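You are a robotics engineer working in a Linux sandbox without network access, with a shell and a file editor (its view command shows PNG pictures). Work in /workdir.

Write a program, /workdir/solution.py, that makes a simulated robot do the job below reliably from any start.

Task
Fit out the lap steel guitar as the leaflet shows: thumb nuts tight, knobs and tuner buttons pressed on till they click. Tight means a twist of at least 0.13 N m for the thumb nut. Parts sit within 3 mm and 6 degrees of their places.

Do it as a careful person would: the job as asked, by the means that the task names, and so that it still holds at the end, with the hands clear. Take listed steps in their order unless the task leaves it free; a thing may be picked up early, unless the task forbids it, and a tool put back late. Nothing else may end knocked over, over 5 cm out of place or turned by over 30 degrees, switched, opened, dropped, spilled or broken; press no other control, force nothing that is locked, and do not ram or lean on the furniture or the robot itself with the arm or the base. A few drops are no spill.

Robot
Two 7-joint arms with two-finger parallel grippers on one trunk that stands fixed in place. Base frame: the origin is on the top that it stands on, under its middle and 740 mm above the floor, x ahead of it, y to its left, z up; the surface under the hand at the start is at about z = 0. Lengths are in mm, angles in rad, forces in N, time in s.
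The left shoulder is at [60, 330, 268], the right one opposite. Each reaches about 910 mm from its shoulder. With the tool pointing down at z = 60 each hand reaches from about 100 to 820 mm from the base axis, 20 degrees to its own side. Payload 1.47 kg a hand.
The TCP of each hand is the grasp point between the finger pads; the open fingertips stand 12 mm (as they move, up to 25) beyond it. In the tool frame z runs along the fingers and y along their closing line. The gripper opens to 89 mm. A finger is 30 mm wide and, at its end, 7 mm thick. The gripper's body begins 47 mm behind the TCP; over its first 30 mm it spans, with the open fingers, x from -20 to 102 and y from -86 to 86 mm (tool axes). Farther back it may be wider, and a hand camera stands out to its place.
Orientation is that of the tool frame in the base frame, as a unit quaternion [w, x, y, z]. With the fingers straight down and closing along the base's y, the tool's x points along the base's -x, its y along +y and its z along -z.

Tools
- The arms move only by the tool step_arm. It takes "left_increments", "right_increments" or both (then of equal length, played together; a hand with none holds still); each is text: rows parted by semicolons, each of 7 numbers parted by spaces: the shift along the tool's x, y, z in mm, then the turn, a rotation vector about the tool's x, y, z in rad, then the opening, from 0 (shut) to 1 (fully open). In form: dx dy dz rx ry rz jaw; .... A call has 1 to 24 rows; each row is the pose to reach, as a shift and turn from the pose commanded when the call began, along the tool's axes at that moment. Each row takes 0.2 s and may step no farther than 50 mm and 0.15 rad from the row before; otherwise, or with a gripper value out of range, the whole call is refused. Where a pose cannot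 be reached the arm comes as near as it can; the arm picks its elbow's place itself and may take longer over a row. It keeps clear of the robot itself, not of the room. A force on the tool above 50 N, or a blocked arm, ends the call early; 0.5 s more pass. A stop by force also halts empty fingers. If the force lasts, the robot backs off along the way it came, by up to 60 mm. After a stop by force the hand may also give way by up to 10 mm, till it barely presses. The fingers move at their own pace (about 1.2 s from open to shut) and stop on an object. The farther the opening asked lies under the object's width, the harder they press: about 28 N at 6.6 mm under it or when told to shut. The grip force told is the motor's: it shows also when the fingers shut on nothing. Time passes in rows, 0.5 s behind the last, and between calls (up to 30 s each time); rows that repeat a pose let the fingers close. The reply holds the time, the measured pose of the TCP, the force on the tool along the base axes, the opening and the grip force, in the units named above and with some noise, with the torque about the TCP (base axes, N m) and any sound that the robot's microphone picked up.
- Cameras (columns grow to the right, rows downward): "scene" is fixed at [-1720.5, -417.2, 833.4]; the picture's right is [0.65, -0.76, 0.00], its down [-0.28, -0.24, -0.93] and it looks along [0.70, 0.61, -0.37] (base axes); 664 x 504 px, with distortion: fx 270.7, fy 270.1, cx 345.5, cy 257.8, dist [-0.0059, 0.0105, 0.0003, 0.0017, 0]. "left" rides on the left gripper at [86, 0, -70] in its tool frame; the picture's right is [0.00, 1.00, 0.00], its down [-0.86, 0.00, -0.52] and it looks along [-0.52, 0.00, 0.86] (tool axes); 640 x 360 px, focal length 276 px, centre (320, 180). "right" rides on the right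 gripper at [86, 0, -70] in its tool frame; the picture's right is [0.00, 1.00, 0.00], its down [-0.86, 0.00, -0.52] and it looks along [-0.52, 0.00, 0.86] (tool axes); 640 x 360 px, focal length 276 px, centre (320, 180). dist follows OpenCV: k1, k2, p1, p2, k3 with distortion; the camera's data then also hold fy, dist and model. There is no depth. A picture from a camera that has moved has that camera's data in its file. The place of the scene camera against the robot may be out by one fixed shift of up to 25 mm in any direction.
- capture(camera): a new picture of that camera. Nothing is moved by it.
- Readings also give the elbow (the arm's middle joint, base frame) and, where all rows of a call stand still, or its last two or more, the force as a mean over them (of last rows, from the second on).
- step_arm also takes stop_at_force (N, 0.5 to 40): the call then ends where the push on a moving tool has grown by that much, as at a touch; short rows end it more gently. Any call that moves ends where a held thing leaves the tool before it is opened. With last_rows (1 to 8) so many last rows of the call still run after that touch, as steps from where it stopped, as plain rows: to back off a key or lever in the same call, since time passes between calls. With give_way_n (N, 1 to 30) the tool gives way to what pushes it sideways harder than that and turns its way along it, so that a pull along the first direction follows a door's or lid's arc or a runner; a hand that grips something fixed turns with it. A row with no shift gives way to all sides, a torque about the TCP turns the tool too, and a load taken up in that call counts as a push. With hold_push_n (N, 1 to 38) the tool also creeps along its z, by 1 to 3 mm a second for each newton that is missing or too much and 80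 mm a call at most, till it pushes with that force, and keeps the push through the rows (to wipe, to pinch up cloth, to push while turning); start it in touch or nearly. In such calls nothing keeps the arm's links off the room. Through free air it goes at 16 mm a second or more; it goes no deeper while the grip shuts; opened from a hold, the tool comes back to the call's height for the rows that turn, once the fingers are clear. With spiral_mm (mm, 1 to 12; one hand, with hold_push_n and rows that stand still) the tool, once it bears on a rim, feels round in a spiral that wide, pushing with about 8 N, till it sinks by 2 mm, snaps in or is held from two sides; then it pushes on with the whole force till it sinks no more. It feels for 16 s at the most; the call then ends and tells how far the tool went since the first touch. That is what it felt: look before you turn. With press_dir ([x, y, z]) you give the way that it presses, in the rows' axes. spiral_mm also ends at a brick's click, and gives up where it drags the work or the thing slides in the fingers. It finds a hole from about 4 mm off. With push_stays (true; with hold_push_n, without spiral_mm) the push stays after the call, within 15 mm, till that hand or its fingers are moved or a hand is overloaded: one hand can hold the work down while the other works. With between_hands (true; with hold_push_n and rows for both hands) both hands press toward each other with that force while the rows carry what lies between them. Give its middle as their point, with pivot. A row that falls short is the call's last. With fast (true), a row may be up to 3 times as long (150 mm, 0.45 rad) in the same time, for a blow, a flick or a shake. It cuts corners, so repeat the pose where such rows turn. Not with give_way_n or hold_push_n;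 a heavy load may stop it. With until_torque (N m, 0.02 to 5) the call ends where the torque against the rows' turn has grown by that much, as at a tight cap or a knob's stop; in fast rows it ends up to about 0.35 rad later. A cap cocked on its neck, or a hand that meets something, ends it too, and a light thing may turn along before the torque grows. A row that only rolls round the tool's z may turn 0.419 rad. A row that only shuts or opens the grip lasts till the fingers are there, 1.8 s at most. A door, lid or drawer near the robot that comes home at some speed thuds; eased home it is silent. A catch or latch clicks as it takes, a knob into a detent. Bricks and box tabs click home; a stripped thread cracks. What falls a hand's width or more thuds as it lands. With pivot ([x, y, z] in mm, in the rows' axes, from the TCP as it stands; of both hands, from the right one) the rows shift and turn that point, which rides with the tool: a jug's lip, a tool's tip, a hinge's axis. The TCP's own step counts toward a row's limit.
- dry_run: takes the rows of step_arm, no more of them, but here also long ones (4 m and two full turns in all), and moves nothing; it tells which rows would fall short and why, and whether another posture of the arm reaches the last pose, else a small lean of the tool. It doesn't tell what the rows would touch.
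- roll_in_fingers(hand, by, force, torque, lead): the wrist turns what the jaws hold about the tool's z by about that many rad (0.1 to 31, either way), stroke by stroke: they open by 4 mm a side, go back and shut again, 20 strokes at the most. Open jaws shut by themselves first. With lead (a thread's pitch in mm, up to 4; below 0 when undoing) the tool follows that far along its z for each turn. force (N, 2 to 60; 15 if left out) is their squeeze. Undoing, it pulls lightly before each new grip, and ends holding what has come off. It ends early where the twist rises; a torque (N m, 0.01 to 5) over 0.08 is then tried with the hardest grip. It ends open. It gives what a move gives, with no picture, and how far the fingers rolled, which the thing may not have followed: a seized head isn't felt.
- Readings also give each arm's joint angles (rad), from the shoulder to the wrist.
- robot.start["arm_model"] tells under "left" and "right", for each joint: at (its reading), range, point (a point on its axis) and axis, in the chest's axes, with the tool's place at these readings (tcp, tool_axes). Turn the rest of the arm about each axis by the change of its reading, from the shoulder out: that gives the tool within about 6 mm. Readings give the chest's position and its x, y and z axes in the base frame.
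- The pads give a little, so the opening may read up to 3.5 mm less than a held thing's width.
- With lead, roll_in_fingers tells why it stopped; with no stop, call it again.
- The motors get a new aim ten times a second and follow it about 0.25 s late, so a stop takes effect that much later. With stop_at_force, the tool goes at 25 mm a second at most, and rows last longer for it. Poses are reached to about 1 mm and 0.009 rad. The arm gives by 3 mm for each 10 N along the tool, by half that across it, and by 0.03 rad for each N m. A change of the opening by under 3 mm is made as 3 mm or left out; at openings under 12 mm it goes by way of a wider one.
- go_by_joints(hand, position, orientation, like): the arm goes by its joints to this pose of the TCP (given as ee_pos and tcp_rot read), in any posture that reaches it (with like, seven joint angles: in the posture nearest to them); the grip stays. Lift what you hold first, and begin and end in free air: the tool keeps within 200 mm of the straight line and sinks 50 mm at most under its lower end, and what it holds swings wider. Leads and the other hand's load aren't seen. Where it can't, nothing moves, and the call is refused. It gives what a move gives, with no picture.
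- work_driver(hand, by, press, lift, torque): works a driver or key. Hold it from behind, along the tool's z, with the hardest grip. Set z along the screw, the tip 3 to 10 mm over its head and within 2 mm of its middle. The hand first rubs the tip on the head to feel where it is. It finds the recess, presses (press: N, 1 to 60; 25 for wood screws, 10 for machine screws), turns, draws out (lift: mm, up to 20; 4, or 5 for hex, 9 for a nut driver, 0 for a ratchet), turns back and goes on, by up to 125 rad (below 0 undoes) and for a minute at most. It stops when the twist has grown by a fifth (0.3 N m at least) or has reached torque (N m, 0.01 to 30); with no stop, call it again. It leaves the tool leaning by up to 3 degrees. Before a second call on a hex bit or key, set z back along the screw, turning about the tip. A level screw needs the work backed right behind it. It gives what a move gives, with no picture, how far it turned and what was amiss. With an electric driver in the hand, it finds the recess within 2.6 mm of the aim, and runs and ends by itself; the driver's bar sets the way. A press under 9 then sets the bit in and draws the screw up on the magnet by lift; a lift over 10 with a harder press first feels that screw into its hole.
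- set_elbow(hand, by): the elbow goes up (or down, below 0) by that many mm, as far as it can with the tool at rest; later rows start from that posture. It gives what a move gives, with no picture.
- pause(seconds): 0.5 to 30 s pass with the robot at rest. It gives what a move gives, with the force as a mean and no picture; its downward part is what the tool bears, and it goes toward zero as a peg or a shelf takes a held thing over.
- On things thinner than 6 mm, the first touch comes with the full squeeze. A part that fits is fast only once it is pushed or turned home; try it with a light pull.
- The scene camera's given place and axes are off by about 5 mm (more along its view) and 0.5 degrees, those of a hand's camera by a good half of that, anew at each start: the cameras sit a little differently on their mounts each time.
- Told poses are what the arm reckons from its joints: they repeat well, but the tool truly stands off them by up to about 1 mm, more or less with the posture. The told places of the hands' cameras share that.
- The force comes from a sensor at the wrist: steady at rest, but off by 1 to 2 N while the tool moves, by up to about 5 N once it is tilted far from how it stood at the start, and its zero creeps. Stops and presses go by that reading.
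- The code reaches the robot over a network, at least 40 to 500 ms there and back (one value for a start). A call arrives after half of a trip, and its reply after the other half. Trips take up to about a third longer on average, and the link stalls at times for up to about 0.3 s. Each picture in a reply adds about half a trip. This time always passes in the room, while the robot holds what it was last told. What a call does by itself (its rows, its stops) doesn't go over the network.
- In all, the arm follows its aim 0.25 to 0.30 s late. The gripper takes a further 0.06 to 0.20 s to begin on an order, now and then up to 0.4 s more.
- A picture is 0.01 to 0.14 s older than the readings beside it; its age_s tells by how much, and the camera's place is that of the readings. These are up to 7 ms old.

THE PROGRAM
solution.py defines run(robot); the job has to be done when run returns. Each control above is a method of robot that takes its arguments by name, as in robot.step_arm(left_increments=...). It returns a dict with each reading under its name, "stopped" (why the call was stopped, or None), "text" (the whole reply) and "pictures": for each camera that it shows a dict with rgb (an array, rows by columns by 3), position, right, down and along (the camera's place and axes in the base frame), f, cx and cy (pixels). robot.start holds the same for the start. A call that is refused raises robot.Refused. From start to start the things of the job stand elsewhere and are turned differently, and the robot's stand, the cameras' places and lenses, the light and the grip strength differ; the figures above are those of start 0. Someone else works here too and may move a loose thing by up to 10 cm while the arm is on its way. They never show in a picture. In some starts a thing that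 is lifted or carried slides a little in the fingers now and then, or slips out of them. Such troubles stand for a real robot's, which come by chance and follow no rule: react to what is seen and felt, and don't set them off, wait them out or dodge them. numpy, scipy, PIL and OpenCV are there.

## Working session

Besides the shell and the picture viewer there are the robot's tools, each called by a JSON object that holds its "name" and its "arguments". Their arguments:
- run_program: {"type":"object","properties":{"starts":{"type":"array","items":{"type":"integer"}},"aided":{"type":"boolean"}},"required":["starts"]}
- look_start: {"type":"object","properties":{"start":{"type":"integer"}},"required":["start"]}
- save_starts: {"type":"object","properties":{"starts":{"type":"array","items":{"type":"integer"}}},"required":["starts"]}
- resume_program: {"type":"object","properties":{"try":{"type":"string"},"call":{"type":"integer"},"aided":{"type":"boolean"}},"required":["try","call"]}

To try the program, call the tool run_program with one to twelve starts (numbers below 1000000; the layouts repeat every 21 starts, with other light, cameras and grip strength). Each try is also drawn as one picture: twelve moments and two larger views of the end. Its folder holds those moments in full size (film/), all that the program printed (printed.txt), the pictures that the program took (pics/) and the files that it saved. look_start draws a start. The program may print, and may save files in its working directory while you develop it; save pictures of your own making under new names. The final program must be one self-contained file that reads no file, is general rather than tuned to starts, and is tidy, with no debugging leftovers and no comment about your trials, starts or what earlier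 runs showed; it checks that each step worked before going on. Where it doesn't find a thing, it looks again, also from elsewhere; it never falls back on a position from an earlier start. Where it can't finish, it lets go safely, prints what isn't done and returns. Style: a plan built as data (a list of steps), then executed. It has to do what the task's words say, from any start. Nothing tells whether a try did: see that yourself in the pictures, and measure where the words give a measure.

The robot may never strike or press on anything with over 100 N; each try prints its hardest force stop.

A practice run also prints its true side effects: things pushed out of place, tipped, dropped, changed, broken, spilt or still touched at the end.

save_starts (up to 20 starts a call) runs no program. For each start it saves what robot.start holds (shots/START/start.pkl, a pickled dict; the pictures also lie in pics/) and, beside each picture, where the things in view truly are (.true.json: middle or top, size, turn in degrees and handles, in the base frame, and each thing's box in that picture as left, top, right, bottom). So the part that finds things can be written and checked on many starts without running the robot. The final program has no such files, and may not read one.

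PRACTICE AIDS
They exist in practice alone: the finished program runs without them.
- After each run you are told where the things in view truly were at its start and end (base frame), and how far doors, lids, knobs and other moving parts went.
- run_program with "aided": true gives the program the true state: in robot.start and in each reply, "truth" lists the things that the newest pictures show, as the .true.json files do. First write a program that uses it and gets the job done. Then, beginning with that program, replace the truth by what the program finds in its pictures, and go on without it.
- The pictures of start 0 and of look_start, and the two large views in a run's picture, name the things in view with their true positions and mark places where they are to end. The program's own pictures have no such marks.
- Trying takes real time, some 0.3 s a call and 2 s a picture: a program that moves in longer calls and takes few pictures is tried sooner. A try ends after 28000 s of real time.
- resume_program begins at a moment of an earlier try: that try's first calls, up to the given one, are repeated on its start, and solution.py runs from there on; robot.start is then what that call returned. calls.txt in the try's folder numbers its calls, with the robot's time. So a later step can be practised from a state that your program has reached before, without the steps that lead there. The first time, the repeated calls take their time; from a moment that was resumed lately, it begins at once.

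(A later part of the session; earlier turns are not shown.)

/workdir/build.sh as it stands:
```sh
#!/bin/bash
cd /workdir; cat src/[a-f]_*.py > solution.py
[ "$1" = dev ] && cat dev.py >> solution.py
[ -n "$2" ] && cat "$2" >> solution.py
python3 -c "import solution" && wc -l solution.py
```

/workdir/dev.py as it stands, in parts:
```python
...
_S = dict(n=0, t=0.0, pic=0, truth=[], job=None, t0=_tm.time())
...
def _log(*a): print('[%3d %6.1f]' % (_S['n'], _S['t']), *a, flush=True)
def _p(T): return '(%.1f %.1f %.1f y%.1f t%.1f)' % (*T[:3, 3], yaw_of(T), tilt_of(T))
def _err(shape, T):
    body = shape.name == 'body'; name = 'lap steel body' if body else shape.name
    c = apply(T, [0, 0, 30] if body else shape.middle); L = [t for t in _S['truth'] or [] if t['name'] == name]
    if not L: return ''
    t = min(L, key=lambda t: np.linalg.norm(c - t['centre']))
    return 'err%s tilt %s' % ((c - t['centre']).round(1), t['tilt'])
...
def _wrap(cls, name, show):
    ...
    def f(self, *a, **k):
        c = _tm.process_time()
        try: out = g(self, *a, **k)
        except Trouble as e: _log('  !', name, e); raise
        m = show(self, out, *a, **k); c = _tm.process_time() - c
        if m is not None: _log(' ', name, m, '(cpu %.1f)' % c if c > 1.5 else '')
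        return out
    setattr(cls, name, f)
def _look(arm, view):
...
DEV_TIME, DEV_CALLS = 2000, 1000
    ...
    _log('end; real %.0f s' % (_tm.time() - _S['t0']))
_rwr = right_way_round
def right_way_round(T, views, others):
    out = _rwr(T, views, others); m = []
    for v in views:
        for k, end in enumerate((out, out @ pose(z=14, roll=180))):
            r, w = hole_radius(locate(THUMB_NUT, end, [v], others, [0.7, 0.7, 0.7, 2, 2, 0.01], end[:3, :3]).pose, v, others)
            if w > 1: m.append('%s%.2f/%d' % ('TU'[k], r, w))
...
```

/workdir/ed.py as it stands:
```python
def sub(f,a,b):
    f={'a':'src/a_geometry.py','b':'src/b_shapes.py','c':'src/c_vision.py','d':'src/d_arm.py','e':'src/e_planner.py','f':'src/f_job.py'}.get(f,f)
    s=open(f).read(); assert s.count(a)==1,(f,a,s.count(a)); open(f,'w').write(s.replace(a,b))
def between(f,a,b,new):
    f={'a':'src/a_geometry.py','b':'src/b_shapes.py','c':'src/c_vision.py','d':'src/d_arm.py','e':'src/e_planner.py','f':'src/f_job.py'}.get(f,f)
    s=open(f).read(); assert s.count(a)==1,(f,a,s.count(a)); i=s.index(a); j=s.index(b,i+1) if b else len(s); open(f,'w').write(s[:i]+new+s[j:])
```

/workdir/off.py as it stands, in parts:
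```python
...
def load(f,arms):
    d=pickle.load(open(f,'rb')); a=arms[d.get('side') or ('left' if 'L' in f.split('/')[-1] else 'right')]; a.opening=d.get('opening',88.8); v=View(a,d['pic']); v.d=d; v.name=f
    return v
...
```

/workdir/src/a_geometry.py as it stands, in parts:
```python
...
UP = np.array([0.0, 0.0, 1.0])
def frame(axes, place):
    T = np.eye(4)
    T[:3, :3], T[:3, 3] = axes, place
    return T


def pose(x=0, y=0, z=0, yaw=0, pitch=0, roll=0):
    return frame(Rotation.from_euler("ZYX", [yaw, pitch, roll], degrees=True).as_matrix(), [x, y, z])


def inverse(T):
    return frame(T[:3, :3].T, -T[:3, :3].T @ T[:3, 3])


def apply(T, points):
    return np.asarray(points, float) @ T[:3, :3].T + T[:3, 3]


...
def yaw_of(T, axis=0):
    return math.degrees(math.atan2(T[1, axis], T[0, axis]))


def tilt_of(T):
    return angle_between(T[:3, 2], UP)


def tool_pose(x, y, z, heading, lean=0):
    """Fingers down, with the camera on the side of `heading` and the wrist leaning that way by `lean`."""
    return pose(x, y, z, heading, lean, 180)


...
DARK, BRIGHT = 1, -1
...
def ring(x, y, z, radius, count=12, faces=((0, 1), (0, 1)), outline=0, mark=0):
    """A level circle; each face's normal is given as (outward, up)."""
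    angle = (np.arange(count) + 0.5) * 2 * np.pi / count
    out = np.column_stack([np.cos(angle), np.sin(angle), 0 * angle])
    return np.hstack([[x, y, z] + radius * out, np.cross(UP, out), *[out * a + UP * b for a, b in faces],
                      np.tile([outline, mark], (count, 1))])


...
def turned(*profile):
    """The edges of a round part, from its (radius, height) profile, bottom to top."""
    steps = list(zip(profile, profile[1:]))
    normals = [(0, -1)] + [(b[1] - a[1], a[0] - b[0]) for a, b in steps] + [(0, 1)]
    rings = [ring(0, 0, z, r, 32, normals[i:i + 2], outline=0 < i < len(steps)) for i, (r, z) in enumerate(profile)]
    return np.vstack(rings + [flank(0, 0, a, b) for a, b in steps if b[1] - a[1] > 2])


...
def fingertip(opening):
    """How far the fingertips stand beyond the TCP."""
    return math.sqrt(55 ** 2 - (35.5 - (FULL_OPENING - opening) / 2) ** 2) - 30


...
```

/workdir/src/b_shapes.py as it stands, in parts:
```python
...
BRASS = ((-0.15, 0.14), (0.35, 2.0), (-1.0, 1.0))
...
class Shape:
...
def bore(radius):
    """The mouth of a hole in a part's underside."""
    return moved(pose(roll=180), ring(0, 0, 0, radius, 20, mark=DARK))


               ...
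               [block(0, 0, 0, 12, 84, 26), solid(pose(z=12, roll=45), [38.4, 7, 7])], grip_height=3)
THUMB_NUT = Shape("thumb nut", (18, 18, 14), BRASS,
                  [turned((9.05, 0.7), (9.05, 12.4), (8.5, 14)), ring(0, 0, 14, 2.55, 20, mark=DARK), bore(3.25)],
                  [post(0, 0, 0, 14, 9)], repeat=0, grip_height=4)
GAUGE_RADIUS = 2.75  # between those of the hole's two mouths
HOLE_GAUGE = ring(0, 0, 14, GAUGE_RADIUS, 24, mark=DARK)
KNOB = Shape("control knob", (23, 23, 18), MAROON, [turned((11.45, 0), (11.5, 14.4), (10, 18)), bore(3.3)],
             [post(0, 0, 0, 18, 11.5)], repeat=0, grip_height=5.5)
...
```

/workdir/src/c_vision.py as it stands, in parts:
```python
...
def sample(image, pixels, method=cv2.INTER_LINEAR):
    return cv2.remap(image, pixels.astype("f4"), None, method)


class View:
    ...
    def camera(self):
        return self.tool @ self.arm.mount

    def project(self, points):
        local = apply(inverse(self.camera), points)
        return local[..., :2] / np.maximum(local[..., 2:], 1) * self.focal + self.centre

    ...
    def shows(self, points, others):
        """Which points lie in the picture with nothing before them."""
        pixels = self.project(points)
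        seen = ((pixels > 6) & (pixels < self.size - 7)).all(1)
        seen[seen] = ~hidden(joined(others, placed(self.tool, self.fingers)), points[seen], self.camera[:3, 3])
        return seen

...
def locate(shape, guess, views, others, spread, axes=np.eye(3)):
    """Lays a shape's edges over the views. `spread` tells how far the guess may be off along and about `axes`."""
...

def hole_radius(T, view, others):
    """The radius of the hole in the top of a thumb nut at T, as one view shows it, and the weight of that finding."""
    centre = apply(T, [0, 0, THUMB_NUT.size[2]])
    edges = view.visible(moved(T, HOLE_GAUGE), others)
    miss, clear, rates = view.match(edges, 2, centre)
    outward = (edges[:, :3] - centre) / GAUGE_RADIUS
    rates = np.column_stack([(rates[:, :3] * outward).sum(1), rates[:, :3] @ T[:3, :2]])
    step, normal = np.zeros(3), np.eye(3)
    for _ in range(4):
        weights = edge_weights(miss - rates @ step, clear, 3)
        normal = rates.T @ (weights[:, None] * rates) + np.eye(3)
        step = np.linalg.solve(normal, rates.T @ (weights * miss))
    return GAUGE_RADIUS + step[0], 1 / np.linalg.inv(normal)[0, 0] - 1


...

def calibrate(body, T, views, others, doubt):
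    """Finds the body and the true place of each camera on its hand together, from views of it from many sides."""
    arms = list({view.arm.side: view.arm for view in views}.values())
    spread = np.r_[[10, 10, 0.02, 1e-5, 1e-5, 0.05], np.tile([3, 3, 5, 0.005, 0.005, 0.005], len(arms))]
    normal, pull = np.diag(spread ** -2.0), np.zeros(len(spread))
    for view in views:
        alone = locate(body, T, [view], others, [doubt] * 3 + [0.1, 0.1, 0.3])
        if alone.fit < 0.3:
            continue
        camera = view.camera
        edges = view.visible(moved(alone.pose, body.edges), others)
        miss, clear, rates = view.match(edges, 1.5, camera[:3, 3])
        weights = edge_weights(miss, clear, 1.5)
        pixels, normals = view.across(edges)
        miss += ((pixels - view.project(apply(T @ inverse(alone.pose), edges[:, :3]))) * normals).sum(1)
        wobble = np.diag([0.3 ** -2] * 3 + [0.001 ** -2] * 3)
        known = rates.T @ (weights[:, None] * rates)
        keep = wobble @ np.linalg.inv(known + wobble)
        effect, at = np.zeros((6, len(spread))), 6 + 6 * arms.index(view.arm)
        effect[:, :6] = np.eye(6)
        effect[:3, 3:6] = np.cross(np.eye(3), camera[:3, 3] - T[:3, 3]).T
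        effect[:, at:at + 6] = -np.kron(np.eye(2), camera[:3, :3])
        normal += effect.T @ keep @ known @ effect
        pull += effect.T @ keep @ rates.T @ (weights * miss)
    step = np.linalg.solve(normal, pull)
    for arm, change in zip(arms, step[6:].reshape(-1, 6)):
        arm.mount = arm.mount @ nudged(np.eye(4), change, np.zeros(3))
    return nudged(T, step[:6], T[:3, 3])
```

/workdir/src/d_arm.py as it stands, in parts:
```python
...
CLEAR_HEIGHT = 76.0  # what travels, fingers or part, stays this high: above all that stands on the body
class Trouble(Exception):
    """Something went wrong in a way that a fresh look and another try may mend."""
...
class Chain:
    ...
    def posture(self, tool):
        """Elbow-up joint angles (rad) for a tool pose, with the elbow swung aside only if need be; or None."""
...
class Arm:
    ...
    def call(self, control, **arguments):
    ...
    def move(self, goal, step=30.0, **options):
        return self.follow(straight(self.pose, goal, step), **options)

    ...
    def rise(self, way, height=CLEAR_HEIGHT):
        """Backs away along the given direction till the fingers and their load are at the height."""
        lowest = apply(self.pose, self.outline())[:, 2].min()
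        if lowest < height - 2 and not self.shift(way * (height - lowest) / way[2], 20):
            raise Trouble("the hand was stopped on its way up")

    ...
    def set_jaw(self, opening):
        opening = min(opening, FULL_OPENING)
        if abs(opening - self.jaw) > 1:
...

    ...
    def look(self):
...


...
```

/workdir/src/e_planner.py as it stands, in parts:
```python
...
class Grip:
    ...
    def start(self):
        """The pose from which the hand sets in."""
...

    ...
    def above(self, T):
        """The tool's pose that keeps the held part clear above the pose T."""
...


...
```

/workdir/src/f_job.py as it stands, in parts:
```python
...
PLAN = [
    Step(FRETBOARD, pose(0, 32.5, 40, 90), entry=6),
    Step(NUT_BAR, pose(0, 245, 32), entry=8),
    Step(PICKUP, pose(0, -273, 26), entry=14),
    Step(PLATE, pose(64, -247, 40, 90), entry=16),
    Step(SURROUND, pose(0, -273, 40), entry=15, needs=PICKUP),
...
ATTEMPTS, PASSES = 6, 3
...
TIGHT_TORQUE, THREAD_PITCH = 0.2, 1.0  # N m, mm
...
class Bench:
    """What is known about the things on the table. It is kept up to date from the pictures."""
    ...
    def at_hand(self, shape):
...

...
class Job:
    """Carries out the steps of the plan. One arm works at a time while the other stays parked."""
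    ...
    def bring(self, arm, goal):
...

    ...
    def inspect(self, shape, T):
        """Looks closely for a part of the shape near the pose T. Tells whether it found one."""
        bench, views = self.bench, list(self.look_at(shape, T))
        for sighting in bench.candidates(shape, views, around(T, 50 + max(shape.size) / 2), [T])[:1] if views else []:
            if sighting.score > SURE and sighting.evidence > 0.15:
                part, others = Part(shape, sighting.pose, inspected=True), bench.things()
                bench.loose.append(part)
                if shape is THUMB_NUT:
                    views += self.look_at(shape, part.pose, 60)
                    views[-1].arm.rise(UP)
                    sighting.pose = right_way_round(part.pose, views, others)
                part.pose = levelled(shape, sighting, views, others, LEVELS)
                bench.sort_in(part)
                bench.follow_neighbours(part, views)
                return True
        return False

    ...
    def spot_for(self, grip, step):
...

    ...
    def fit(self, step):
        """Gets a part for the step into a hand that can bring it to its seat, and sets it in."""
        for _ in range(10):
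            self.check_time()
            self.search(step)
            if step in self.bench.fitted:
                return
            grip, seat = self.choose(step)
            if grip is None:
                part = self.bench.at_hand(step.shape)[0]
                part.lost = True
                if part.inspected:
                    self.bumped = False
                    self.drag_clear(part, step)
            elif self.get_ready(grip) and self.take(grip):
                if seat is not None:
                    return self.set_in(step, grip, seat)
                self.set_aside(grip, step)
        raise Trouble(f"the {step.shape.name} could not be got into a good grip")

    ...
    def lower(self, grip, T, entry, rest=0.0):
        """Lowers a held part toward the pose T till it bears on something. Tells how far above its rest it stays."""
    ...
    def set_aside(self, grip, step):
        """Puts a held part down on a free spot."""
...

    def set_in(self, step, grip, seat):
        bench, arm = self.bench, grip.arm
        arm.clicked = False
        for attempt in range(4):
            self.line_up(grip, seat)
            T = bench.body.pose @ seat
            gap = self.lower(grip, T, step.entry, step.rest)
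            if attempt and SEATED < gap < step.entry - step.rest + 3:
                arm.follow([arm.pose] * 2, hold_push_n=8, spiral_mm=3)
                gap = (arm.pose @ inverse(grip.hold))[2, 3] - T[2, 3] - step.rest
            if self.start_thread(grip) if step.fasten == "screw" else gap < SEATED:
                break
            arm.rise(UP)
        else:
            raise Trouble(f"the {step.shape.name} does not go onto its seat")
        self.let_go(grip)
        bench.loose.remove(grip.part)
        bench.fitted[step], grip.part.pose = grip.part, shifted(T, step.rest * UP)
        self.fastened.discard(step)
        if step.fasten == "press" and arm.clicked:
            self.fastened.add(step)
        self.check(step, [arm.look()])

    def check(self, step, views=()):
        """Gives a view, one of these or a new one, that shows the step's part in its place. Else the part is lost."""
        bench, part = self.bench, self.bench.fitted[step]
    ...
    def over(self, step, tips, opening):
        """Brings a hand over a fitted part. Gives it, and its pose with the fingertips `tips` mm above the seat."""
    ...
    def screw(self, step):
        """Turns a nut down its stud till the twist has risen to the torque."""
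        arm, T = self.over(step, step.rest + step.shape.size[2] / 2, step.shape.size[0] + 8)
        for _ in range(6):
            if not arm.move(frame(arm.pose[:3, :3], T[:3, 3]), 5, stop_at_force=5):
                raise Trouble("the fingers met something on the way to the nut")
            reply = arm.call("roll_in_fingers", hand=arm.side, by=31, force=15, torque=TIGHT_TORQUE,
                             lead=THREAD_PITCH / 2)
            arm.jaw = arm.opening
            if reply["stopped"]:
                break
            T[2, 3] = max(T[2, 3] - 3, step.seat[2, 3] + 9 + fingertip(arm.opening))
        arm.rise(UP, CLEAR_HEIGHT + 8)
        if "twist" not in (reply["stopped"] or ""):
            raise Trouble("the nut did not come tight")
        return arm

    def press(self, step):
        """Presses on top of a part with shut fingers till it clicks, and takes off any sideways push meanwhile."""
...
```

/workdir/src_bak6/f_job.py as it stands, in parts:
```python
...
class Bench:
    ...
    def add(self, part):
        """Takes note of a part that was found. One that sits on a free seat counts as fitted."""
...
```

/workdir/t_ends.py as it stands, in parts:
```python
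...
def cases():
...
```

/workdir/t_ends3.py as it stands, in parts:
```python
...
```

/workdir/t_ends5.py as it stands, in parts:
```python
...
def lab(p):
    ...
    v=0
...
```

```bash
cd /workdir && python3 - <<'EOF'
from ed import *
between('c','def hole_radius(','def calibrate(','''def reversed_nut(T):
    return T @ pose(z=THUMB_NUT.size[2], roll=180)


def hole_radius(T, view):
    """The radius of the hole in the top of a thumb nut at T, passing over glints in it, and how dark the hole is."""
    radii, angles = np.arange(0.025, 6.5, 0.05), np.arange(24) * np.pi / 12
    x, y = np.outer(np.cos(angles), radii), np.outer(np.sin(angles), radii)
    pixels = view.project(apply(T, np.dstack([x, y, np.full_like(x, THUMB_NUT.size[2])])))
    light = (sample(view.tone, pixels, cv2.INTER_CUBIC) ** 2).sum(2)
    face, dark = np.median(light[:, radii > 4.6], 1, keepdims=True), np.percentile(light[:, radii < 2.5], 15)
    reach = (radii * (radii < 4.4) * (light < (face + dark) / 2)).max(1)
    return np.percentile(reach[:12] + reach[12:], 90) / 2, 1 - dark / face.mean()


def right_way_round(T, views, others, expected):
    """A thumb nut's pose, reversed if need be. Its ends look alike, but the hole is wider in the underside.

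    That shows poorly on a nut that lies on its side, so there the expected pose has a say too.
    """
    vote = (1 - abs(T[2, 2])) * (T[:2, 2] @ expected[:2, 2]) ** 3
    for view, (end, sign) in product(views, [(T, 1), (reversed_nut(T), -1)]):
        end = locate(THUMB_NUT, end, [view], others, [0.7, 0.7, 0.7, 2, 2, 0.01], end[:3, :3]).pose
        sight = apply(inverse(end), view.camera[:3, 3])
        if sight[2] > 0.4 * np.linalg.norm(sight) and view.shows(apply(end, HOLE_MOUTH[:, :3]), others).all():
            radius, darkness = hole_radius(end, view)
            vote += sign * (radius > 2.2) * max(darkness - 0.2, 0) * np.clip(2.9 - radius, -0.3, 0.3)
    return T if vote >= 0 else reversed_nut(T)


''')
sub('b','''GAUGE_RADIUS = 2.75  # between those of the hole's two mouths
HOLE_GAUGE = ring(0, 0, 14, GAUGE_RADIUS, 24, mark=DARK)
''','')
sub('b','''THUMB_NUT = Shape("thumb nut", (18, 18, 14), BRASS,
                  [turned((9.05, 0.7), (9.05, 12.4), (8.5, 14)), ring(0, 0, 14, 2.55, 20, mark=DARK), bore(3.25)],
''','''HOLE_MOUTH = ring(0, 0, 14, 2.55, 20, mark=DARK)
THUMB_NUT = Shape("thumb nut", (18, 18, 14), BRASS,
                  [turned((9.05, 0.7), (9.05, 12.4), (8.5, 14)), HOLE_MOUTH, bore(3.25)],
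''')
sub('f','right_way_round(part.pose, views, others)','right_way_round(part.pose, views, others, T)')
sub('f','''                if seat is not None:
                    return self.set_in(step, grip, seat)
                self.set_aside(grip, step)
''','''                if seat is None:
                    self.set_aside(grip, step)
                elif self.set_in(step, grip, seat):
                    return
''')
sub('f','''    def set_in(self, step, grip, seat):
        bench, arm''','''    def set_in(self, step, grip, seat):
        """Leaves a held part on its seat. Tells False for a nut that slides down its stud: it is upside down."""
        bench, arm''')
sub('f','''            gap = self.lower(grip, T, step.entry, step.rest)
''','''            gap = self.lower(grip, T, step.entry, step.rest)
            if step.fasten == "screw" and gap < -4.5:
                arm.rise(UP)
                self.set_aside(grip, step)
                grip.part.pose = reversed_nut(grip.part.pose)
                return False
''')
sub('f','''            self.fastened.add(step)
        self.check(step, [arm.look()])

    def check(''','''            self.fastened.add(step)
        self.check(step, [arm.look()])
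        return True

    def check(''')
sub('f','''        arm, T = self.over(step, step.rest + step.shape.size[2] / 2, step.shape.size[0] + 8)
''','''        height = self.bench.fitted[step].pose[2, 3] - step.seat[2, 3]
        arm, T = self.over(step, max(height + step.shape.size[2] / 2, 9), step.shape.size[0] + 8)
''')
sub('f','''            if reply["stopped"]:
                break
''','''            if reply["stopped"] and "nothing" not in reply["stopped"]:
                break
''')
between('dev.py','_rwr = right_way_round','    return out\n','''_rwr = right_way_round
def right_way_round(T, views, others, expected):
    out = _rwr(T, views, others, expected)
    _log('    ends', 'kept' if out is T else 'REVERSED', _p(out), 'prior %.2f' % (out[:2, 2] @ expected[:2, 2]), _err(THUMB_NUT, out))
    _pk.dump(dict(T=out, others=others, n=_S['n'], count=len(views), truth=_S['truth']), open('e%03d.pkl' % _S['n'], 'wb'))
''')
EOF
tail -8 dev.py; ./build.sh; cat > t_ends6.py <<'EOF'
from t_ends import *
import t_ends5 as E
L={(p['run'],p['n']):E.lab(p) for p in E.P}; bad=0;n=0
for c in cases():
    l=L[c['run'],c['n']]
    if not l: continue
    for T,s in ((c['T'],l),(reversed_nut(c['T']),-l)):
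        o=right_way_round(T,c['V'],c['others'],pose()); n+=1
        if (o is T)!=(s==1): print('wrong',c['run'],c['n'],round(tilt_of(T))); bad+=1
print(bad,n)
EOF
time python3 t_ends6.py | tail -22; grep -h "nothing" runs/038*/printed.txt | head -3 | cut -c1-400
```

```text
    print('-' * 2500)
    _log('end; real %.0f s' % (_tm.time() - _S['t0']))
_rwr = right_way_round
def right_way_round(T, views, others, expected):
    out = _rwr(T, views, others, expected)
    _log('    ends', 'kept' if out is T else 'REVERSED', _p(out), 'prior %.2f' % (out[:2, 2] @ expected[:2, 2]), _err(THUMB_NUT, out))
    _pk.dump(dict(T=out, others=others, n=_S['n'], count=len(views), truth=_S['truth']), open('e%03d.pkl' % _S['n'], 'wb'))
    return out
1998 solution.py
old end  73 wrong 1 undecided 0 median 0.39 -0.01(1:87) 0.04(1:309) 0.09(1:129) 0.10(13:392) 0.10(13:141) 0.10(1:433) 0.11(17:233)
old side 62 wrong 2 undecided 0 median 0.08 -0.01(15:555) -0.00(10:82) 0.00(10:209) 0.01(10:374) 0.03(13:209) 0.03(13:358) 0.04(4:416)
new end  73 wrong 0 undecided 0 median 0.33 0.11(13:392) 0.12(13:141) 0.17(15:418) 0.17(15:232) 0.18(10:334) 0.18(15:443) 0.18(10:307)
new side 62 wrong 0 undecided 13 median 0.05 0.00(1:344) 0.00(1:465) 0.00(10:82) 0.00(10:274) 0.00(10:471) 0.00(13:209) 0.00(13:335)
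new k.3 end  73 wrong 0 undecided 0 median 0.45 0.16(13:392) 0.17(13:141) 0.23(15:418) 0.23(15:232) 0.25(15:443) 0.25(10:334) 0.26(10:307)
new k.3 side 62 wrong 2 undecided 8 median 0.08 -0.00(13:358) -0.00(15:200) 0.00(1:344) 0.00(1:465) 0.00(10:82) 0.00(10:274) 0.00(13:209)
new k.2 all end  73 wrong 0 undecided 0 median 1.02 0.32(1:87) 0.39(1:309) 0.45(13:141) 0.45(13:392) 0.56(15:232) 0.56(10:307) 0.59(15:327)
new k.2 all side 62 wrong 1 undecided 4 median 0.31 -0.09(10:374) 0.00(1:344) 0.00(1:465) 0.00(10:274) 0.00(4:117) 0.01(15:386) 0.01(15:555)
new k0 end  73 wrong 0 undecided 0 median 0.70 0.26(13:392) 0.28(13:141) 0.34(15:418) 0.35(15:232) 0.38(15:443) 0.40(10:334) 0.41(10:307)
new k0 side 62 wrong 3 undecided 5 median 0.16 -0.01(15:555) -0.00(15:200) -0.00(15:386) 0.00(1:344) 0.00(1:465) 0.00(10:82) 0.00(13:209)
wrong 039_start1 344 89
wrong 039_start1 465 89
wrong 039_start10 274 89
wrong 039_start10 374 91
wrong 039_start10 374 89
wrong 039_start4 117 89
6 270
stopped: the grip shut on nothing
real	0m49.342s
user	0m49.404s
sys	0m1.003s
```

```bash
cd /workdir && grep -n -B22 -A3 "nothing" runs/038*/printed.txt | cut -c1-200 | head -50; grep -h "roll_in" runs/03[1-3]*/printed.txt | cut -c1-260 | head -12
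```

```text
1-time: 674.2
2-left_ee_pos: [260.2, 540.1, 260.0]
3-left_tcp_rot: [-0.001, 0.94, 0.34, 0.0]
4-left_wrist_force: [0.2, 0.2, -0.1]
5-left_ft_torque: [-0.04, 0.02, 0.0]
6-left_opening: 65.9
7-left_grip_force: 0.0
8-left_joint angles: [-0.815, -0.651, 0.005, 2.519, 0.002, 1.274, -0.115]
9-left_elbow: [-33.0, 231.2, 532.9]
10-right_ee_pos: [400.8, -379.0, 92.6]
11-right_tcp_rot: [0.0, 1.0, -0.001, -0.002]
12-right_wrist_force: [0.6, 0.4, 0.0]
13-right_ft_torque: [-0.07, 0.09, 0.01]
14-right_opening: 0.0
15-right_grip_force: 23.0
16-right_joint angles: [-0.098, -0.175, -0.047, 2.669, -0.014, 0.653, -0.129]
17-right_elbow: [60.1, -333.0, 566.1]
18-chest position: [0.1, -0.1, 268.0]
19-chest axes: [[1.0, 0.0, 0.0], [0.0, 1.0, 0.0], [0.0, 0.0, 1.0]]
20-fingers rolled: 0.0
21-strokes: 0
22:stopped: the grip shut on nothing
23-[('bridge', [373.0, -383.0, 49.0], 90.0, 0), ('thumb nut', [402.0, -383.0, 59.0], 157.0, 180)]
[194  420.5]   ~ roll_in_fingers fingers rolled: 19.199 | strokes: 7
[196  481.4]   ~ roll_in_fingers fingers rolled: 15.708 | strokes: 6
[198  504.6]   ~ roll_in_fingers fingers rolled: 0.768 | strokes: 2 | stopped: the twist at the wrist rose to the torque asked for
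[288  745.4]   ~ roll_in_fingers fingers rolled: 19.024 | strokes: 7
[290  806.3]   ~ roll_in_fingers fingers rolled: 15.882 | strokes: 6
[292  827.9]   ~ roll_in_fingers fingers rolled: 0.367 | strokes: 2 | stopped: the twist at the wrist rose to the torque asked for
[167  340.3]   ~ roll_in_fingers fingers rolled: 19.199 | strokes: 7
[169  401.0]   ~ roll_in_fingers fingers rolled: 15.708 | strokes: 6
[171  422.8]   ~ roll_in_fingers fingers rolled: 0.175 | strokes: 2 | stopped: the twist at the wrist rose to the torque asked for
[213  546.4]   ~ roll_in_fingers fingers rolled: 18.675 | strokes: 7
[215  608.0]   ~ roll_in_fingers fingers rolled: 15.708 | strokes: 6
[217  631.4]   ~ roll_in_fingers fingers rolled: 0.942 | strokes: 2 | stopped: the twist at the wrist rose to the torque asked for
```

```bash
cd /workdir && python3 - <<'EOF'
from ed import *
between('f','    def screw(self, step):','    def press(','''    def screw(self, step):
        """Turns a nut down its stud till the twist has risen to the torque. The hand follows it down."""
        width, _, thickness = step.shape.size
        height = self.bench.fitted[step].pose[2, 3] - step.seat[2, 3]
        arm, T = self.over(step, max(height + thickness / 2, 9), width + 8)
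        for _ in range(6):
            if not arm.move(frame(arm.pose[:3, :3], T[:3, 3]), 5, stop_at_force=5):
                raise Trouble("the fingers met something on the way to the nut")
            reply = arm.call("roll_in_fingers", hand=arm.side, by=31, force=15, torque=TIGHT_TORQUE,
                             lead=THREAD_PITCH / 2)
            arm.jaw = arm.opening
            if arm.opening < width / 2:
                arm.set_jaw(width + 8)
            elif reply["stopped"]:
                break
            T[2, 3] = max(T[2, 3] - 3, step.seat[2, 3] + 9 + fingertip(arm.opening))
        arm.rise(UP, CLEAR_HEIGHT + 8)
        if "twist" not in (reply["stopped"] or ""):
            raise Trouble("the nut did not come tight")
        return arm

''')
EOF
cat > x_nut2.py <<'EOF'

# practice only: lets a thumb nut fall till it is not upright, then goes on through screwing
_full = list(PLAN); PLAN[:] = [PLAN[5], PLAN[6]]; _rng = []; _st = dict(ok=False, drops=0, blind=False)
Bench.missing = lambda b, shape: sum(s.shape is shape and s not in b.fitted for s in _full) - len(b.at_hand(shape))
_at = Bench.at_hand
def _ah(b, shape):
    L = _at(b, shape)
    return [p for p in L if p.inspected] or L
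Bench.at_hand = _ah
_set_in = Job.set_in
def _si(job, step, grip, seat):
    arm = grip.arm
    if step.shape is not THUMB_NUT or _st['ok'] or _st['drops'] > 6: return _set_in(job, step, grip, seat)
    if not _rng: _rng.append(np.random.default_rng(int(abs(arm.robot.start['left_ee_pos'][0]) * 10) + SALT)); _st['blind'] = int(abs(arm.robot.start['left_ee_pos'][1]) * 10) % 2 == 0; _log('BLIND', _st['blind'])
    g = _rng[0]; _, spot = job.spot_for(grip, step); _st['drops'] += 1
    T = grip.above(spot); lean = g.choice([-50, -35, 35, 25, -45])
    job.bring(arm, T)
    goal = tool_pose(*apply(spot, [0, 0, g.uniform(70, 110)]), yaw_of(T), lean)
    if arm.chain.posture(goal) is not None: job.bring(arm, goal)
    _log('DROP lean', lean, _p(arm.pose @ inverse(arm.load.hold)))
    arm.set_jaw(grip.width + 6); arm.set_jaw(0)
Job.set_in = _si
_rw2 = right_way_round
def right_way_round(T, views, others, expected):
    out = _rw2(T, views, others, expected)
    if out[2, 2] < -0.5: _st['ok'] = True
    if _st['blind'] and out[2, 2] < -0.5: _log('   blinded'); return reversed_nut(out)
    return out
_rec = Job.recover
def _r(job, step): _rec(job, step); job.shunned = []
Job.recover = _r
ATTEMPTS = 14; PASSES = 1; SALT = 5; DEV_TIME, DEV_CALLS = 1000, 700
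EOF
./build.sh dev x_nut2.py; python3 -c "import solution"; sed -i "s/print('-' \* 2500)/print('-' * 2500)/" dev.py
```

```text
2135 solution.py
```

{"name": "run_program", "arguments": {"starts": [2,7,12,14,18,23], "aided": true}}

```text
start 2: the program ran to its end; ended at 1001 s after 492 calls; force stops 0; side effects: none; picture: runs/040_start2/film.png
truly, at the start (base frame, mm): fretboard middle [260.0, 235.0, 15.0], turned -90.0 degrees; bone nut bar middle [135.0, 10.0, 12.0], turned -9.0 degrees; pickup middle [229.0, -23.0, 15.0], turned -6.0 degrees; pickup surround middle [236.0, -124.0, 5.0], turned 6.0 degrees; control plate middle [151.0, -168.0, 14.0], turned -107.0 degrees; bridge middle [230.0, -289.0, 9.0], turned -9.0 degrees; control knob middle [159.0, 73.0, 9.0], turned -73.0 degrees; control knob middle [149.0, -62.0, 9.0], turned -76.0 degrees; lap steel body middle [372.0, 55.0, 30.0], turned -90.0 degrees; leaflet middle [582.0, 50.0, 133.0], turned -87.0 degrees; tin of wax middle [330.0, -470.0, 16.0], turned -90.0 degrees
truly, at the end (base frame, mm): fretboard middle [260.0, 235.0, 15.0], turned -90.0 degrees; bone nut bar middle [135.0, 10.0, 12.0], turned -9.0 degrees; pickup middle [229.0, -23.0, 15.0], turned -6.0 degrees; pickup surround middle [236.0, -124.0, 5.0], turned 6.0 degrees; control plate middle [151.0, -168.0, 14.0], turned -107.0 degrees; bridge middle [371.0, -282.0, 49.0], turned -90.0 degrees; thumb nut middle [295.0, -322.0, 8.0], turned -22.0 degrees; control knob middle [159.0, 73.0, 9.0], turned -73.0 degrees; control knob middle [149.0, -62.0, 9.0], turned -76.0 degrees; tuner button middle [194.0, 436.0, 10.0], turned -100.0 degrees; tuner button middle [171.0, 375.0, 10.0], turned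 -50.0 degrees; tuner button middle [56.0, 223.0, 10.0], turned -92.0 degrees; tuner button middle [75.0, 163.0, 10.0], turned -86.0 degrees; tuner button middle [126.0, 152.0, 10.0], turned -90.0 degrees; tin of wax middle [330.0, -470.0, 16.0], turned -90.0 degrees; short batten rest middle [151.0, -168.0, 6.0], turned -107.0 degrees
----------------------------------------------------------------------------------------------------------------------------------------------------------------------------------------------------------------------------------------------------------------------------------------------------------------------------------------------------------------------------------------------------------------------------------------------------------------------------------------------------------------------------------------------------------------------------------------------------------------------------------------------------------------------------------------------------------------------------------------------------------------------------------------------------------------------------------------------------------------------------------------------------------------------------------------------------------------------------------------------------------------------------------------------------------------------------------------------------------------------------------------------------------------------------------------------------------------------------------------------------------------------------------------------------------------------------------------------------------------------------------------------------------------------------------------------------------------------------------------------------------------------------------------------------------------------------------------------------------------------------------------------------------------------------------------------------------------------------------------------------------------------------------------------------------------------------------------------------------------------------------------------------------------------------------------------------------------------------------------------------------------------------------------------------------------------------------------------------------------------------------------------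-----------------------------------------------------------------------------------------------------------------------------------------------------------------------------------------------------------------------------------------------------------------------------------------------------------------------------------------------------------------------------------------------------------------------
[493 1000.5] end; real 1143 s

start 7: the program ran to its end; ended at 1004 s after 451 calls; force stops 0; side effects: none; picture: runs/040_start7/film.png
truly, at the start (base frame, mm): fretboard middle [210.0, 185.0, 15.0], turned -90.0 degrees; pickup middle [198.0, -71.0, 15.0], turned 5.0 degrees; pickup surround middle [171.0, -185.0, 5.0], turned 4.0 degrees; control plate middle [72.0, -141.0, 14.0], turned -80.0 degrees; leaflet middle [528.0, 37.0, 133.0], turned -92.0 degrees; lap steel body middle [322.0, 5.0, 30.0], turned -90.0 degrees; tin of wax middle [280.0, -520.0, 16.0], turned -90.0 degrees
truly, at the end (base frame, mm): fretboard middle [210.0, 185.0, 15.0], turned -90.0 degrees; bone nut bar middle [90.0, -3.0, 12.0], turned 24.0 degrees; pickup middle [198.0, -71.0, 15.0], turned 5.0 degrees; pickup surround middle [171.0, -185.0, 5.0], turned 4.0 degrees; control plate middle [72.0, -141.0, 14.0], turned -80.0 degrees; bridge middle [322.0, -332.0, 49.0], turned -90.0 degrees; thumb nut middle [268.0, -63.0, 7.0], turned -94.0 degrees; control knob middle [150.0, -40.0, 9.0], turned -86.0 degrees; control knob middle [149.0, -104.0, 9.0], turned -98.0 degrees; tuner button middle [69.0, 225.0, 10.0], turned -109.0 degrees; tuner button middle [35.0, 217.0, 10.0], turned -94.0 degrees; tuner button middle [26.0, 179.0, 10.0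], turned -67.0 degrees; tuner button middle [123.0, 206.0, 10.0], turned -77.0 degrees; tuner button middle [46.0, 88.0, 10.0], turned -56.0 degrees; tuner button middle [122.0, 77.0, 10.0], turned -56.0 degrees; lap steel body middle [322.0, 5.0, 30.0], turned -90.0 degrees
-----------------------------------------------------------------------------------------------------------------------------------------------------------------------------------------------------------------------------------------------------------------------------------------------------------------------------------------------------------------------------------------------------------------------------------------------------------------------------------------------------------------------------------------------------------------------------------------------------------------------------------------------------------------------------------------------------------------------------------------------------------------------------------------------------------------------------------------------------------------------------------------------------------------------------------------------------------------------------------------------------------------------------------------------------------------------------------------------------------------------------------------------------------------------------------------------------------------------------------------------------------------------------------------------------------------------------------------------------------------------------------------------------------------------------------------------------------------------------------------------------------------------------------------------------------------------------------------------------------------------------------------------------------------------------------------------------------------------------------------------------------------------------------------------------------------------------------------------------------------------------------------------------------------------------------------------------------------------------------------------------------------------------------------------------------------------------------------------------------------------------------------------------------------------------------------------------------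----------------------------------------------------------------------------------------------------------------------------------------------------------------------------------------------------------------------------------------------------------------------------------------------------------------------------------------------------------
[452 1003.6] end; real 1183 s

start 12: the program ran to its end; ended at 1012 s after 526 calls; force stops 0; side effects: none; picture: runs/040_start12/film.png
truly, at the start (base frame, mm): fretboard middle [260.0, 135.0, 15.0], turned -90.0 degrees; pickup middle [251.0, -124.0, 15.0], turned 10.0 degrees; pickup surround middle [215.0, -265.0, 5.0], turned -18.0 degrees; bridge middle [233.0, -391.0, 9.0], turned -4.0 degrees; thumb nut middle [248.0, -464.0, 7.0], turned -116.0 degrees; lap steel body middle [372.0, -45.0, 30.0], turned -90.0 degrees; leaflet middle [592.0, 12.0, 133.0], turned -97.0 degrees; tin of wax middle [330.0, -570.0, 16.0], turned -90.0 degrees; long batten rest middle [260.0, 135.0, 6.0], turned -90.0 degrees
truly, at the end (base frame, mm): fretboard middle [260.0, 135.0, 15.0], turned -90.0 degrees; pickup middle [251.0, -124.0, 15.0], turned 10.0 degrees; pickup surround middle [215.0, -265.0, 5.0], turned -18.0 degrees; bridge middle [371.0, -382.0, 49.0], turned 89.0 degrees; thumb nut middle [342.0, -382.0, 61.0], turned 171.0 degrees; tuner button middle [87.0, 173.0, 10.0], turned -105.0 degrees; tuner button middle [61.0, 135.0, 10.0], turned -101.0 degrees; tuner button middle [165.0, 51.0, 10.0], turned -104.0 degrees; tuner button middle [199.0, 132.0, 10.0], turned -64.0 degrees; tin of wax middle [330.0, -570.0, 16.0], turned -90.0 degrees; packet of strings middle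 [330.0, 470.0, 9.0], turned -82.0 degrees; lap steel body middle [372.0, -45.0, 30.0], turned -90.0 degrees; banded pack of coasters middle [340.0, 770.0, 12.0], turned -90.0 degrees
--------------------------------------------------------------------------------------------------------------------------------------------------------------------------------------------------------------------------------------------------------------------------------------------------------------------------------------------------------------------------------------------------------------------------------------------------------------------------------------------------------------------------------------------------------------------------------------------------------------------------------------------------------------------------------------------------------------------------------------------------------------------------------------------------------------------------------------------------------------------------------------------------------------------------------------------------------------------------------------------------------------------------------------------------------------------------------------------------------------------------------------------------------------------------------------------------------------------------------------------------------------------------------------------------------------------------------------------------------------------------------------------------------------------------------------------------------------------------------------------------------------------------------------------------------------------------------------------------------------------------------------------------------------------------------------------------------------------------------------------------------------------------------------------------------------------------------------------------------------------------------------------------------------------------------------------------------------------------------------------------------------------------------------------------------------------------------------------------------------------------------------------------------------------------------------------------------------------------------------------------------------------------------------------------------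-------------------------------------------------------------------------------------------------------------------------------------------------------------------------------------------------------------------------------------------------------------
[519 1011.9] end; real 1130 s

start 14: the program ran to its end; ended at 496 s after 201 calls; force stops 0; side effects: none; picture: runs/040_start14/film.png
truly, at the start (base frame, mm): fretboard middle [260.0, 135.0, 15.0], turned -90.0 degrees; bone nut bar middle [154.0, -17.0, 12.0], turned 27.0 degrees; pickup middle [248.0, -123.0, 15.0], turned 17.0 degrees; pickup surround middle [230.0, -226.0, 5.0], turned -1.0 degrees; control plate middle [112.0, -214.0, 14.0], turned -75.0 degrees; bridge middle [240.0, -359.0, 9.0], turned 20.0 degrees; lap steel body middle [372.0, -45.0, 30.0], turned -90.0 degrees; leaflet middle [580.0, -6.0, 133.0], turned -93.0 degrees; tin of wax middle [330.0, -570.0, 16.0], turned -90.0 degrees; long batten rest middle [260.0, 135.0, 6.0], turned -90.0 degrees
truly, at the end (base frame, mm): fretboard middle [260.0, 135.0, 15.0], turned -90.0 degrees; bone nut bar middle [154.0, -17.0, 12.0], turned 27.0 degrees; pickup middle [248.0, -123.0, 15.0], turned 17.0 degrees; pickup surround middle [230.0, -226.0, 5.0], turned -1.0 degrees; control plate middle [112.0, -214.0, 14.0], turned -75.0 degrees; bridge middle [372.0, -382.0, 49.0], turned -90.0 degrees; thumb nut middle [342.0, -382.0, 59.0], turned 99.0 degrees; thumb nut middle [154.0, -351.0, 7.0], turned -98.0 degrees; control knob middle [173.0, -110.0, 9.0], turned -107.0 degrees; control knob middle [176.0, -222.0, 9.0], turned -79.0 degrees; tuner button middle [123.0, 183.0, 10.0], turned -122.0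 degrees; tuner button middle [143.0, 112.0, 10.0], turned -101.0 degrees; tuner button middle [123.0, 57.0, 10.0], turned -72.0 degrees; tuner button middle [86.0, 17.0, 10.0], turned -69.0 degrees; tuner button middle [198.0, -65.0, 10.0], turned -97.0 degrees; tin of wax middle [330.0, -570.0, 16.0], turned -90.0 degrees
----------------------------------------------------------------------------------------------------------------------------------------------------------------------------------------------------------------------------------------------------------------------------------------------------------------------------------------------------------------------------------------------------------------------------------------------------------------------------------------------------------------------------------------------------------------------------------------------------------------------------------------------------------------------------------------------------------------------------------------------------------------------------------------------------------------------------------------------------------------------------------------------------------------------------------------------------------------------------------------------------------------------------------------------------------------------------------------------------------------------------------------------------------------------------------------------------------------------------------------------------------------------------------------------------------------------------------------------------------------------------------------------------------------------------------------------------------------------------------------------------------------------------------------------------------------------------------------------------------------------------------------------------------------------------------------------------------------------------------------------------------------------------------------------------------------------------------------------------------------------------------------------------------------------------------------------------------------------------------------------------------------------------------------------------------------------------------------------------------------------------------------------------------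------------------------------------------------------------------------------------------------------------------------------------------------------------------------------------------------------------------------------------------------------------------------------------------------------------------------------------------------------------------------------------------------------------
[197  495.7] end; real 570 s

start 18: the program ran to its end; ended at 967 s after 502 calls; force stops 0; side effects: none; picture: runs/040_start18/film.png
truly, at the start (base frame, mm): fretboard middle [210.0, 185.0, 15.0], turned -90.0 degrees; pickup middle [193.0, -92.0, 15.0], turned 9.0 degrees; pickup surround middle [193.0, -212.0, 5.0], turned 1.0 degrees; control plate middle [112.0, -214.0, 14.0], turned -102.0 degrees; bridge middle [188.0, -365.0, 9.0], turned -7.0 degrees; leaflet middle [522.0, -5.0, 133.0], turned -90.0 degrees; lap steel body middle [322.0, 5.0, 30.0], turned -90.0 degrees; tin of wax middle [280.0, -520.0, 16.0], turned -90.0 degrees
truly, at the end (base frame, mm): fretboard middle [210.0, 185.0, 15.0], turned -90.0 degrees; bone nut bar middle [106.0, 21.0, 12.0], turned 4.0 degrees; pickup middle [193.0, -92.0, 15.0], turned 9.0 degrees; pickup surround middle [193.0, -212.0, 5.0], turned 1.0 degrees; control plate middle [112.0, -214.0, 14.0], turned -102.0 degrees; bridge middle [321.0, -332.0, 49.0], turned -90.0 degrees; thumb nut middle [27.0, -185.0, 7.0], turned -119.0 degrees; thumb nut middle [291.0, -332.0, 59.0], turned -68.0 degrees; control knob middle [89.0, -41.0, 9.0], turned -101.0 degrees; control knob middle [108.0, -98.0, 9.0], turned -110.0 degrees; tuner button middle [30.0, 247.0, 10.0], turned -75.0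 degrees; tuner button middle [15.0, 202.0, 10.0], turned -112.0 degrees; tuner button middle [33.0, 143.0, 10.0], turned -121.0 degrees; tuner button middle [54.0, 97.0, 10.0], turned -102.0 degrees; tuner button middle [94.0, 136.0, 10.0], turned -72.0 degrees; tuner button middle [135.0, 157.0, 10.0], turned -96.0 degrees
---------------------------------------------------------------------------------------------------------------------------------------------------------------------------------------------------------------------------------------------------------------------------------------------------------------------------------------------------------------------------------------------------------------------------------------------------------------------------------------------------------------------------------------------------------------------------------------------------------------------------------------------------------------------------------------------------------------------------------------------------------------------------------------------------------------------------------------------------------------------------------------------------------------------------------------------------------------------------------------------------------------------------------------------------------------------------------------------------------------------------------------------------------------------------------------------------------------------------------------------------------------------------------------------------------------------------------------------------------------------------------------------------------------------------------------------------------------------------------------------------------------------------------------------------------------------------------------------------------------------------------------------------------------------------------------------------------------------------------------------------------------------------------------------------------------------------------------------------------------------------------------------------------------------------------------------------------------------------------------------------------------------------------------------------------------------------------------------------------------------------------------------------------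------------------------------------------------------------------------------------------------------------------------------------------------------------------------------------------------------------------------------------------------------------------------------------------------------------------------------------------------------------------------------------------------------------
[497  966.5] end; real 1098 s

start 23: the program ran to its end; ended at 573 s after 290 calls; force stops 0; side effects: none; picture: runs/040_start23/film.png
truly, at the start (base frame, mm): fretboard middle [260.0, 235.0, 15.0], turned -90.0 degrees; bone nut bar middle [135.0, 10.0, 12.0], turned -9.0 degrees; pickup middle [229.0, -23.0, 15.0], turned -6.0 degrees; pickup surround middle [236.0, -124.0, 5.0], turned 6.0 degrees; control plate middle [151.0, -168.0, 14.0], turned -107.0 degrees; leaflet middle [582.0, 50.0, 133.0], turned -87.0 degrees; lap steel body middle [372.0, 55.0, 30.0], turned -90.0 degrees; long batten rest middle [260.0, 235.0, 6.0], turned -90.0 degrees; short batten rest middle [151.0, -168.0, 6.0], turned -107.0 degrees
truly, at the end (base frame, mm): fretboard middle [260.0, 235.0, 15.0], turned -90.0 degrees; bone nut bar middle [135.0, 10.0, 12.0], turned -9.0 degrees; pickup middle [229.0, -23.0, 15.0], turned -6.0 degrees; pickup surround middle [236.0, -124.0, 5.0], turned 6.0 degrees; control plate middle [151.0, -168.0, 14.0], turned -107.0 degrees; bridge middle [370.0, -282.0, 49.0], turned -90.0 degrees; thumb nut middle [341.0, -282.0, 59.0], turned -158.0 degrees; thumb nut middle [160.0, -320.0, 7.0], turned -57.0 degrees; control knob middle [159.0, 73.0, 9.0], turned -73.0 degrees; control knob middle [149.0, -62.0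, 9.0], turned -76.0 degrees; tuner button middle [194.0, 436.0, 10.0], turned -100.0 degrees; tuner button middle [171.0, 375.0, 10.0], turned -50.0 degrees; tuner button middle [56.0, 223.0, 10.0], turned -92.0 degrees; tuner button middle [75.0, 163.0, 10.0], turned -86.0 degrees; tuner button middle [126.0, 152.0, 10.0], turned -90.0 degrees; tuner button middle [110.0, 81.0, 10.0], turned -52.0 degrees
---------------------------------------------------------------------------------------------------------------------------------------------------------------------------------------------------------------------------------------------------------------------------------------------------------------------------------------------------------------------------------------------------------------------------------------------------------------------------------------------------------------------------------------------------------------------------------------------------------------------------------------------------------------------------------------------------------------------------------------------------------------------------------------------------------------------------------------------------------------------------------------------------------------------------------------------------------------------------------------------------------------------------------------------------------------------------------------------------------------------------------------------------------------------------------------------------------------------------------------------------------------------------------------------------------------------------------------------------------------------------------------------------------------------------------------------------------------------------------------------------------------------------------------------------------------------------------------------------------------------------------------------------------------------------------------------------------------------------------------------------------------------------------------------------------------------------------------------------------------------------------------------------------------------------------------------------------------------------------------------------------------------------------------------------------------------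-------------------------------------------------------------------------------------------------------------------------------------------------------------------------------------------------------------------------------------------------------------------------------------------------------------------------------------------------------------------------------------------------------------------------------------------------------------------------------------------------
[289  573.2] end; real 653 s
```

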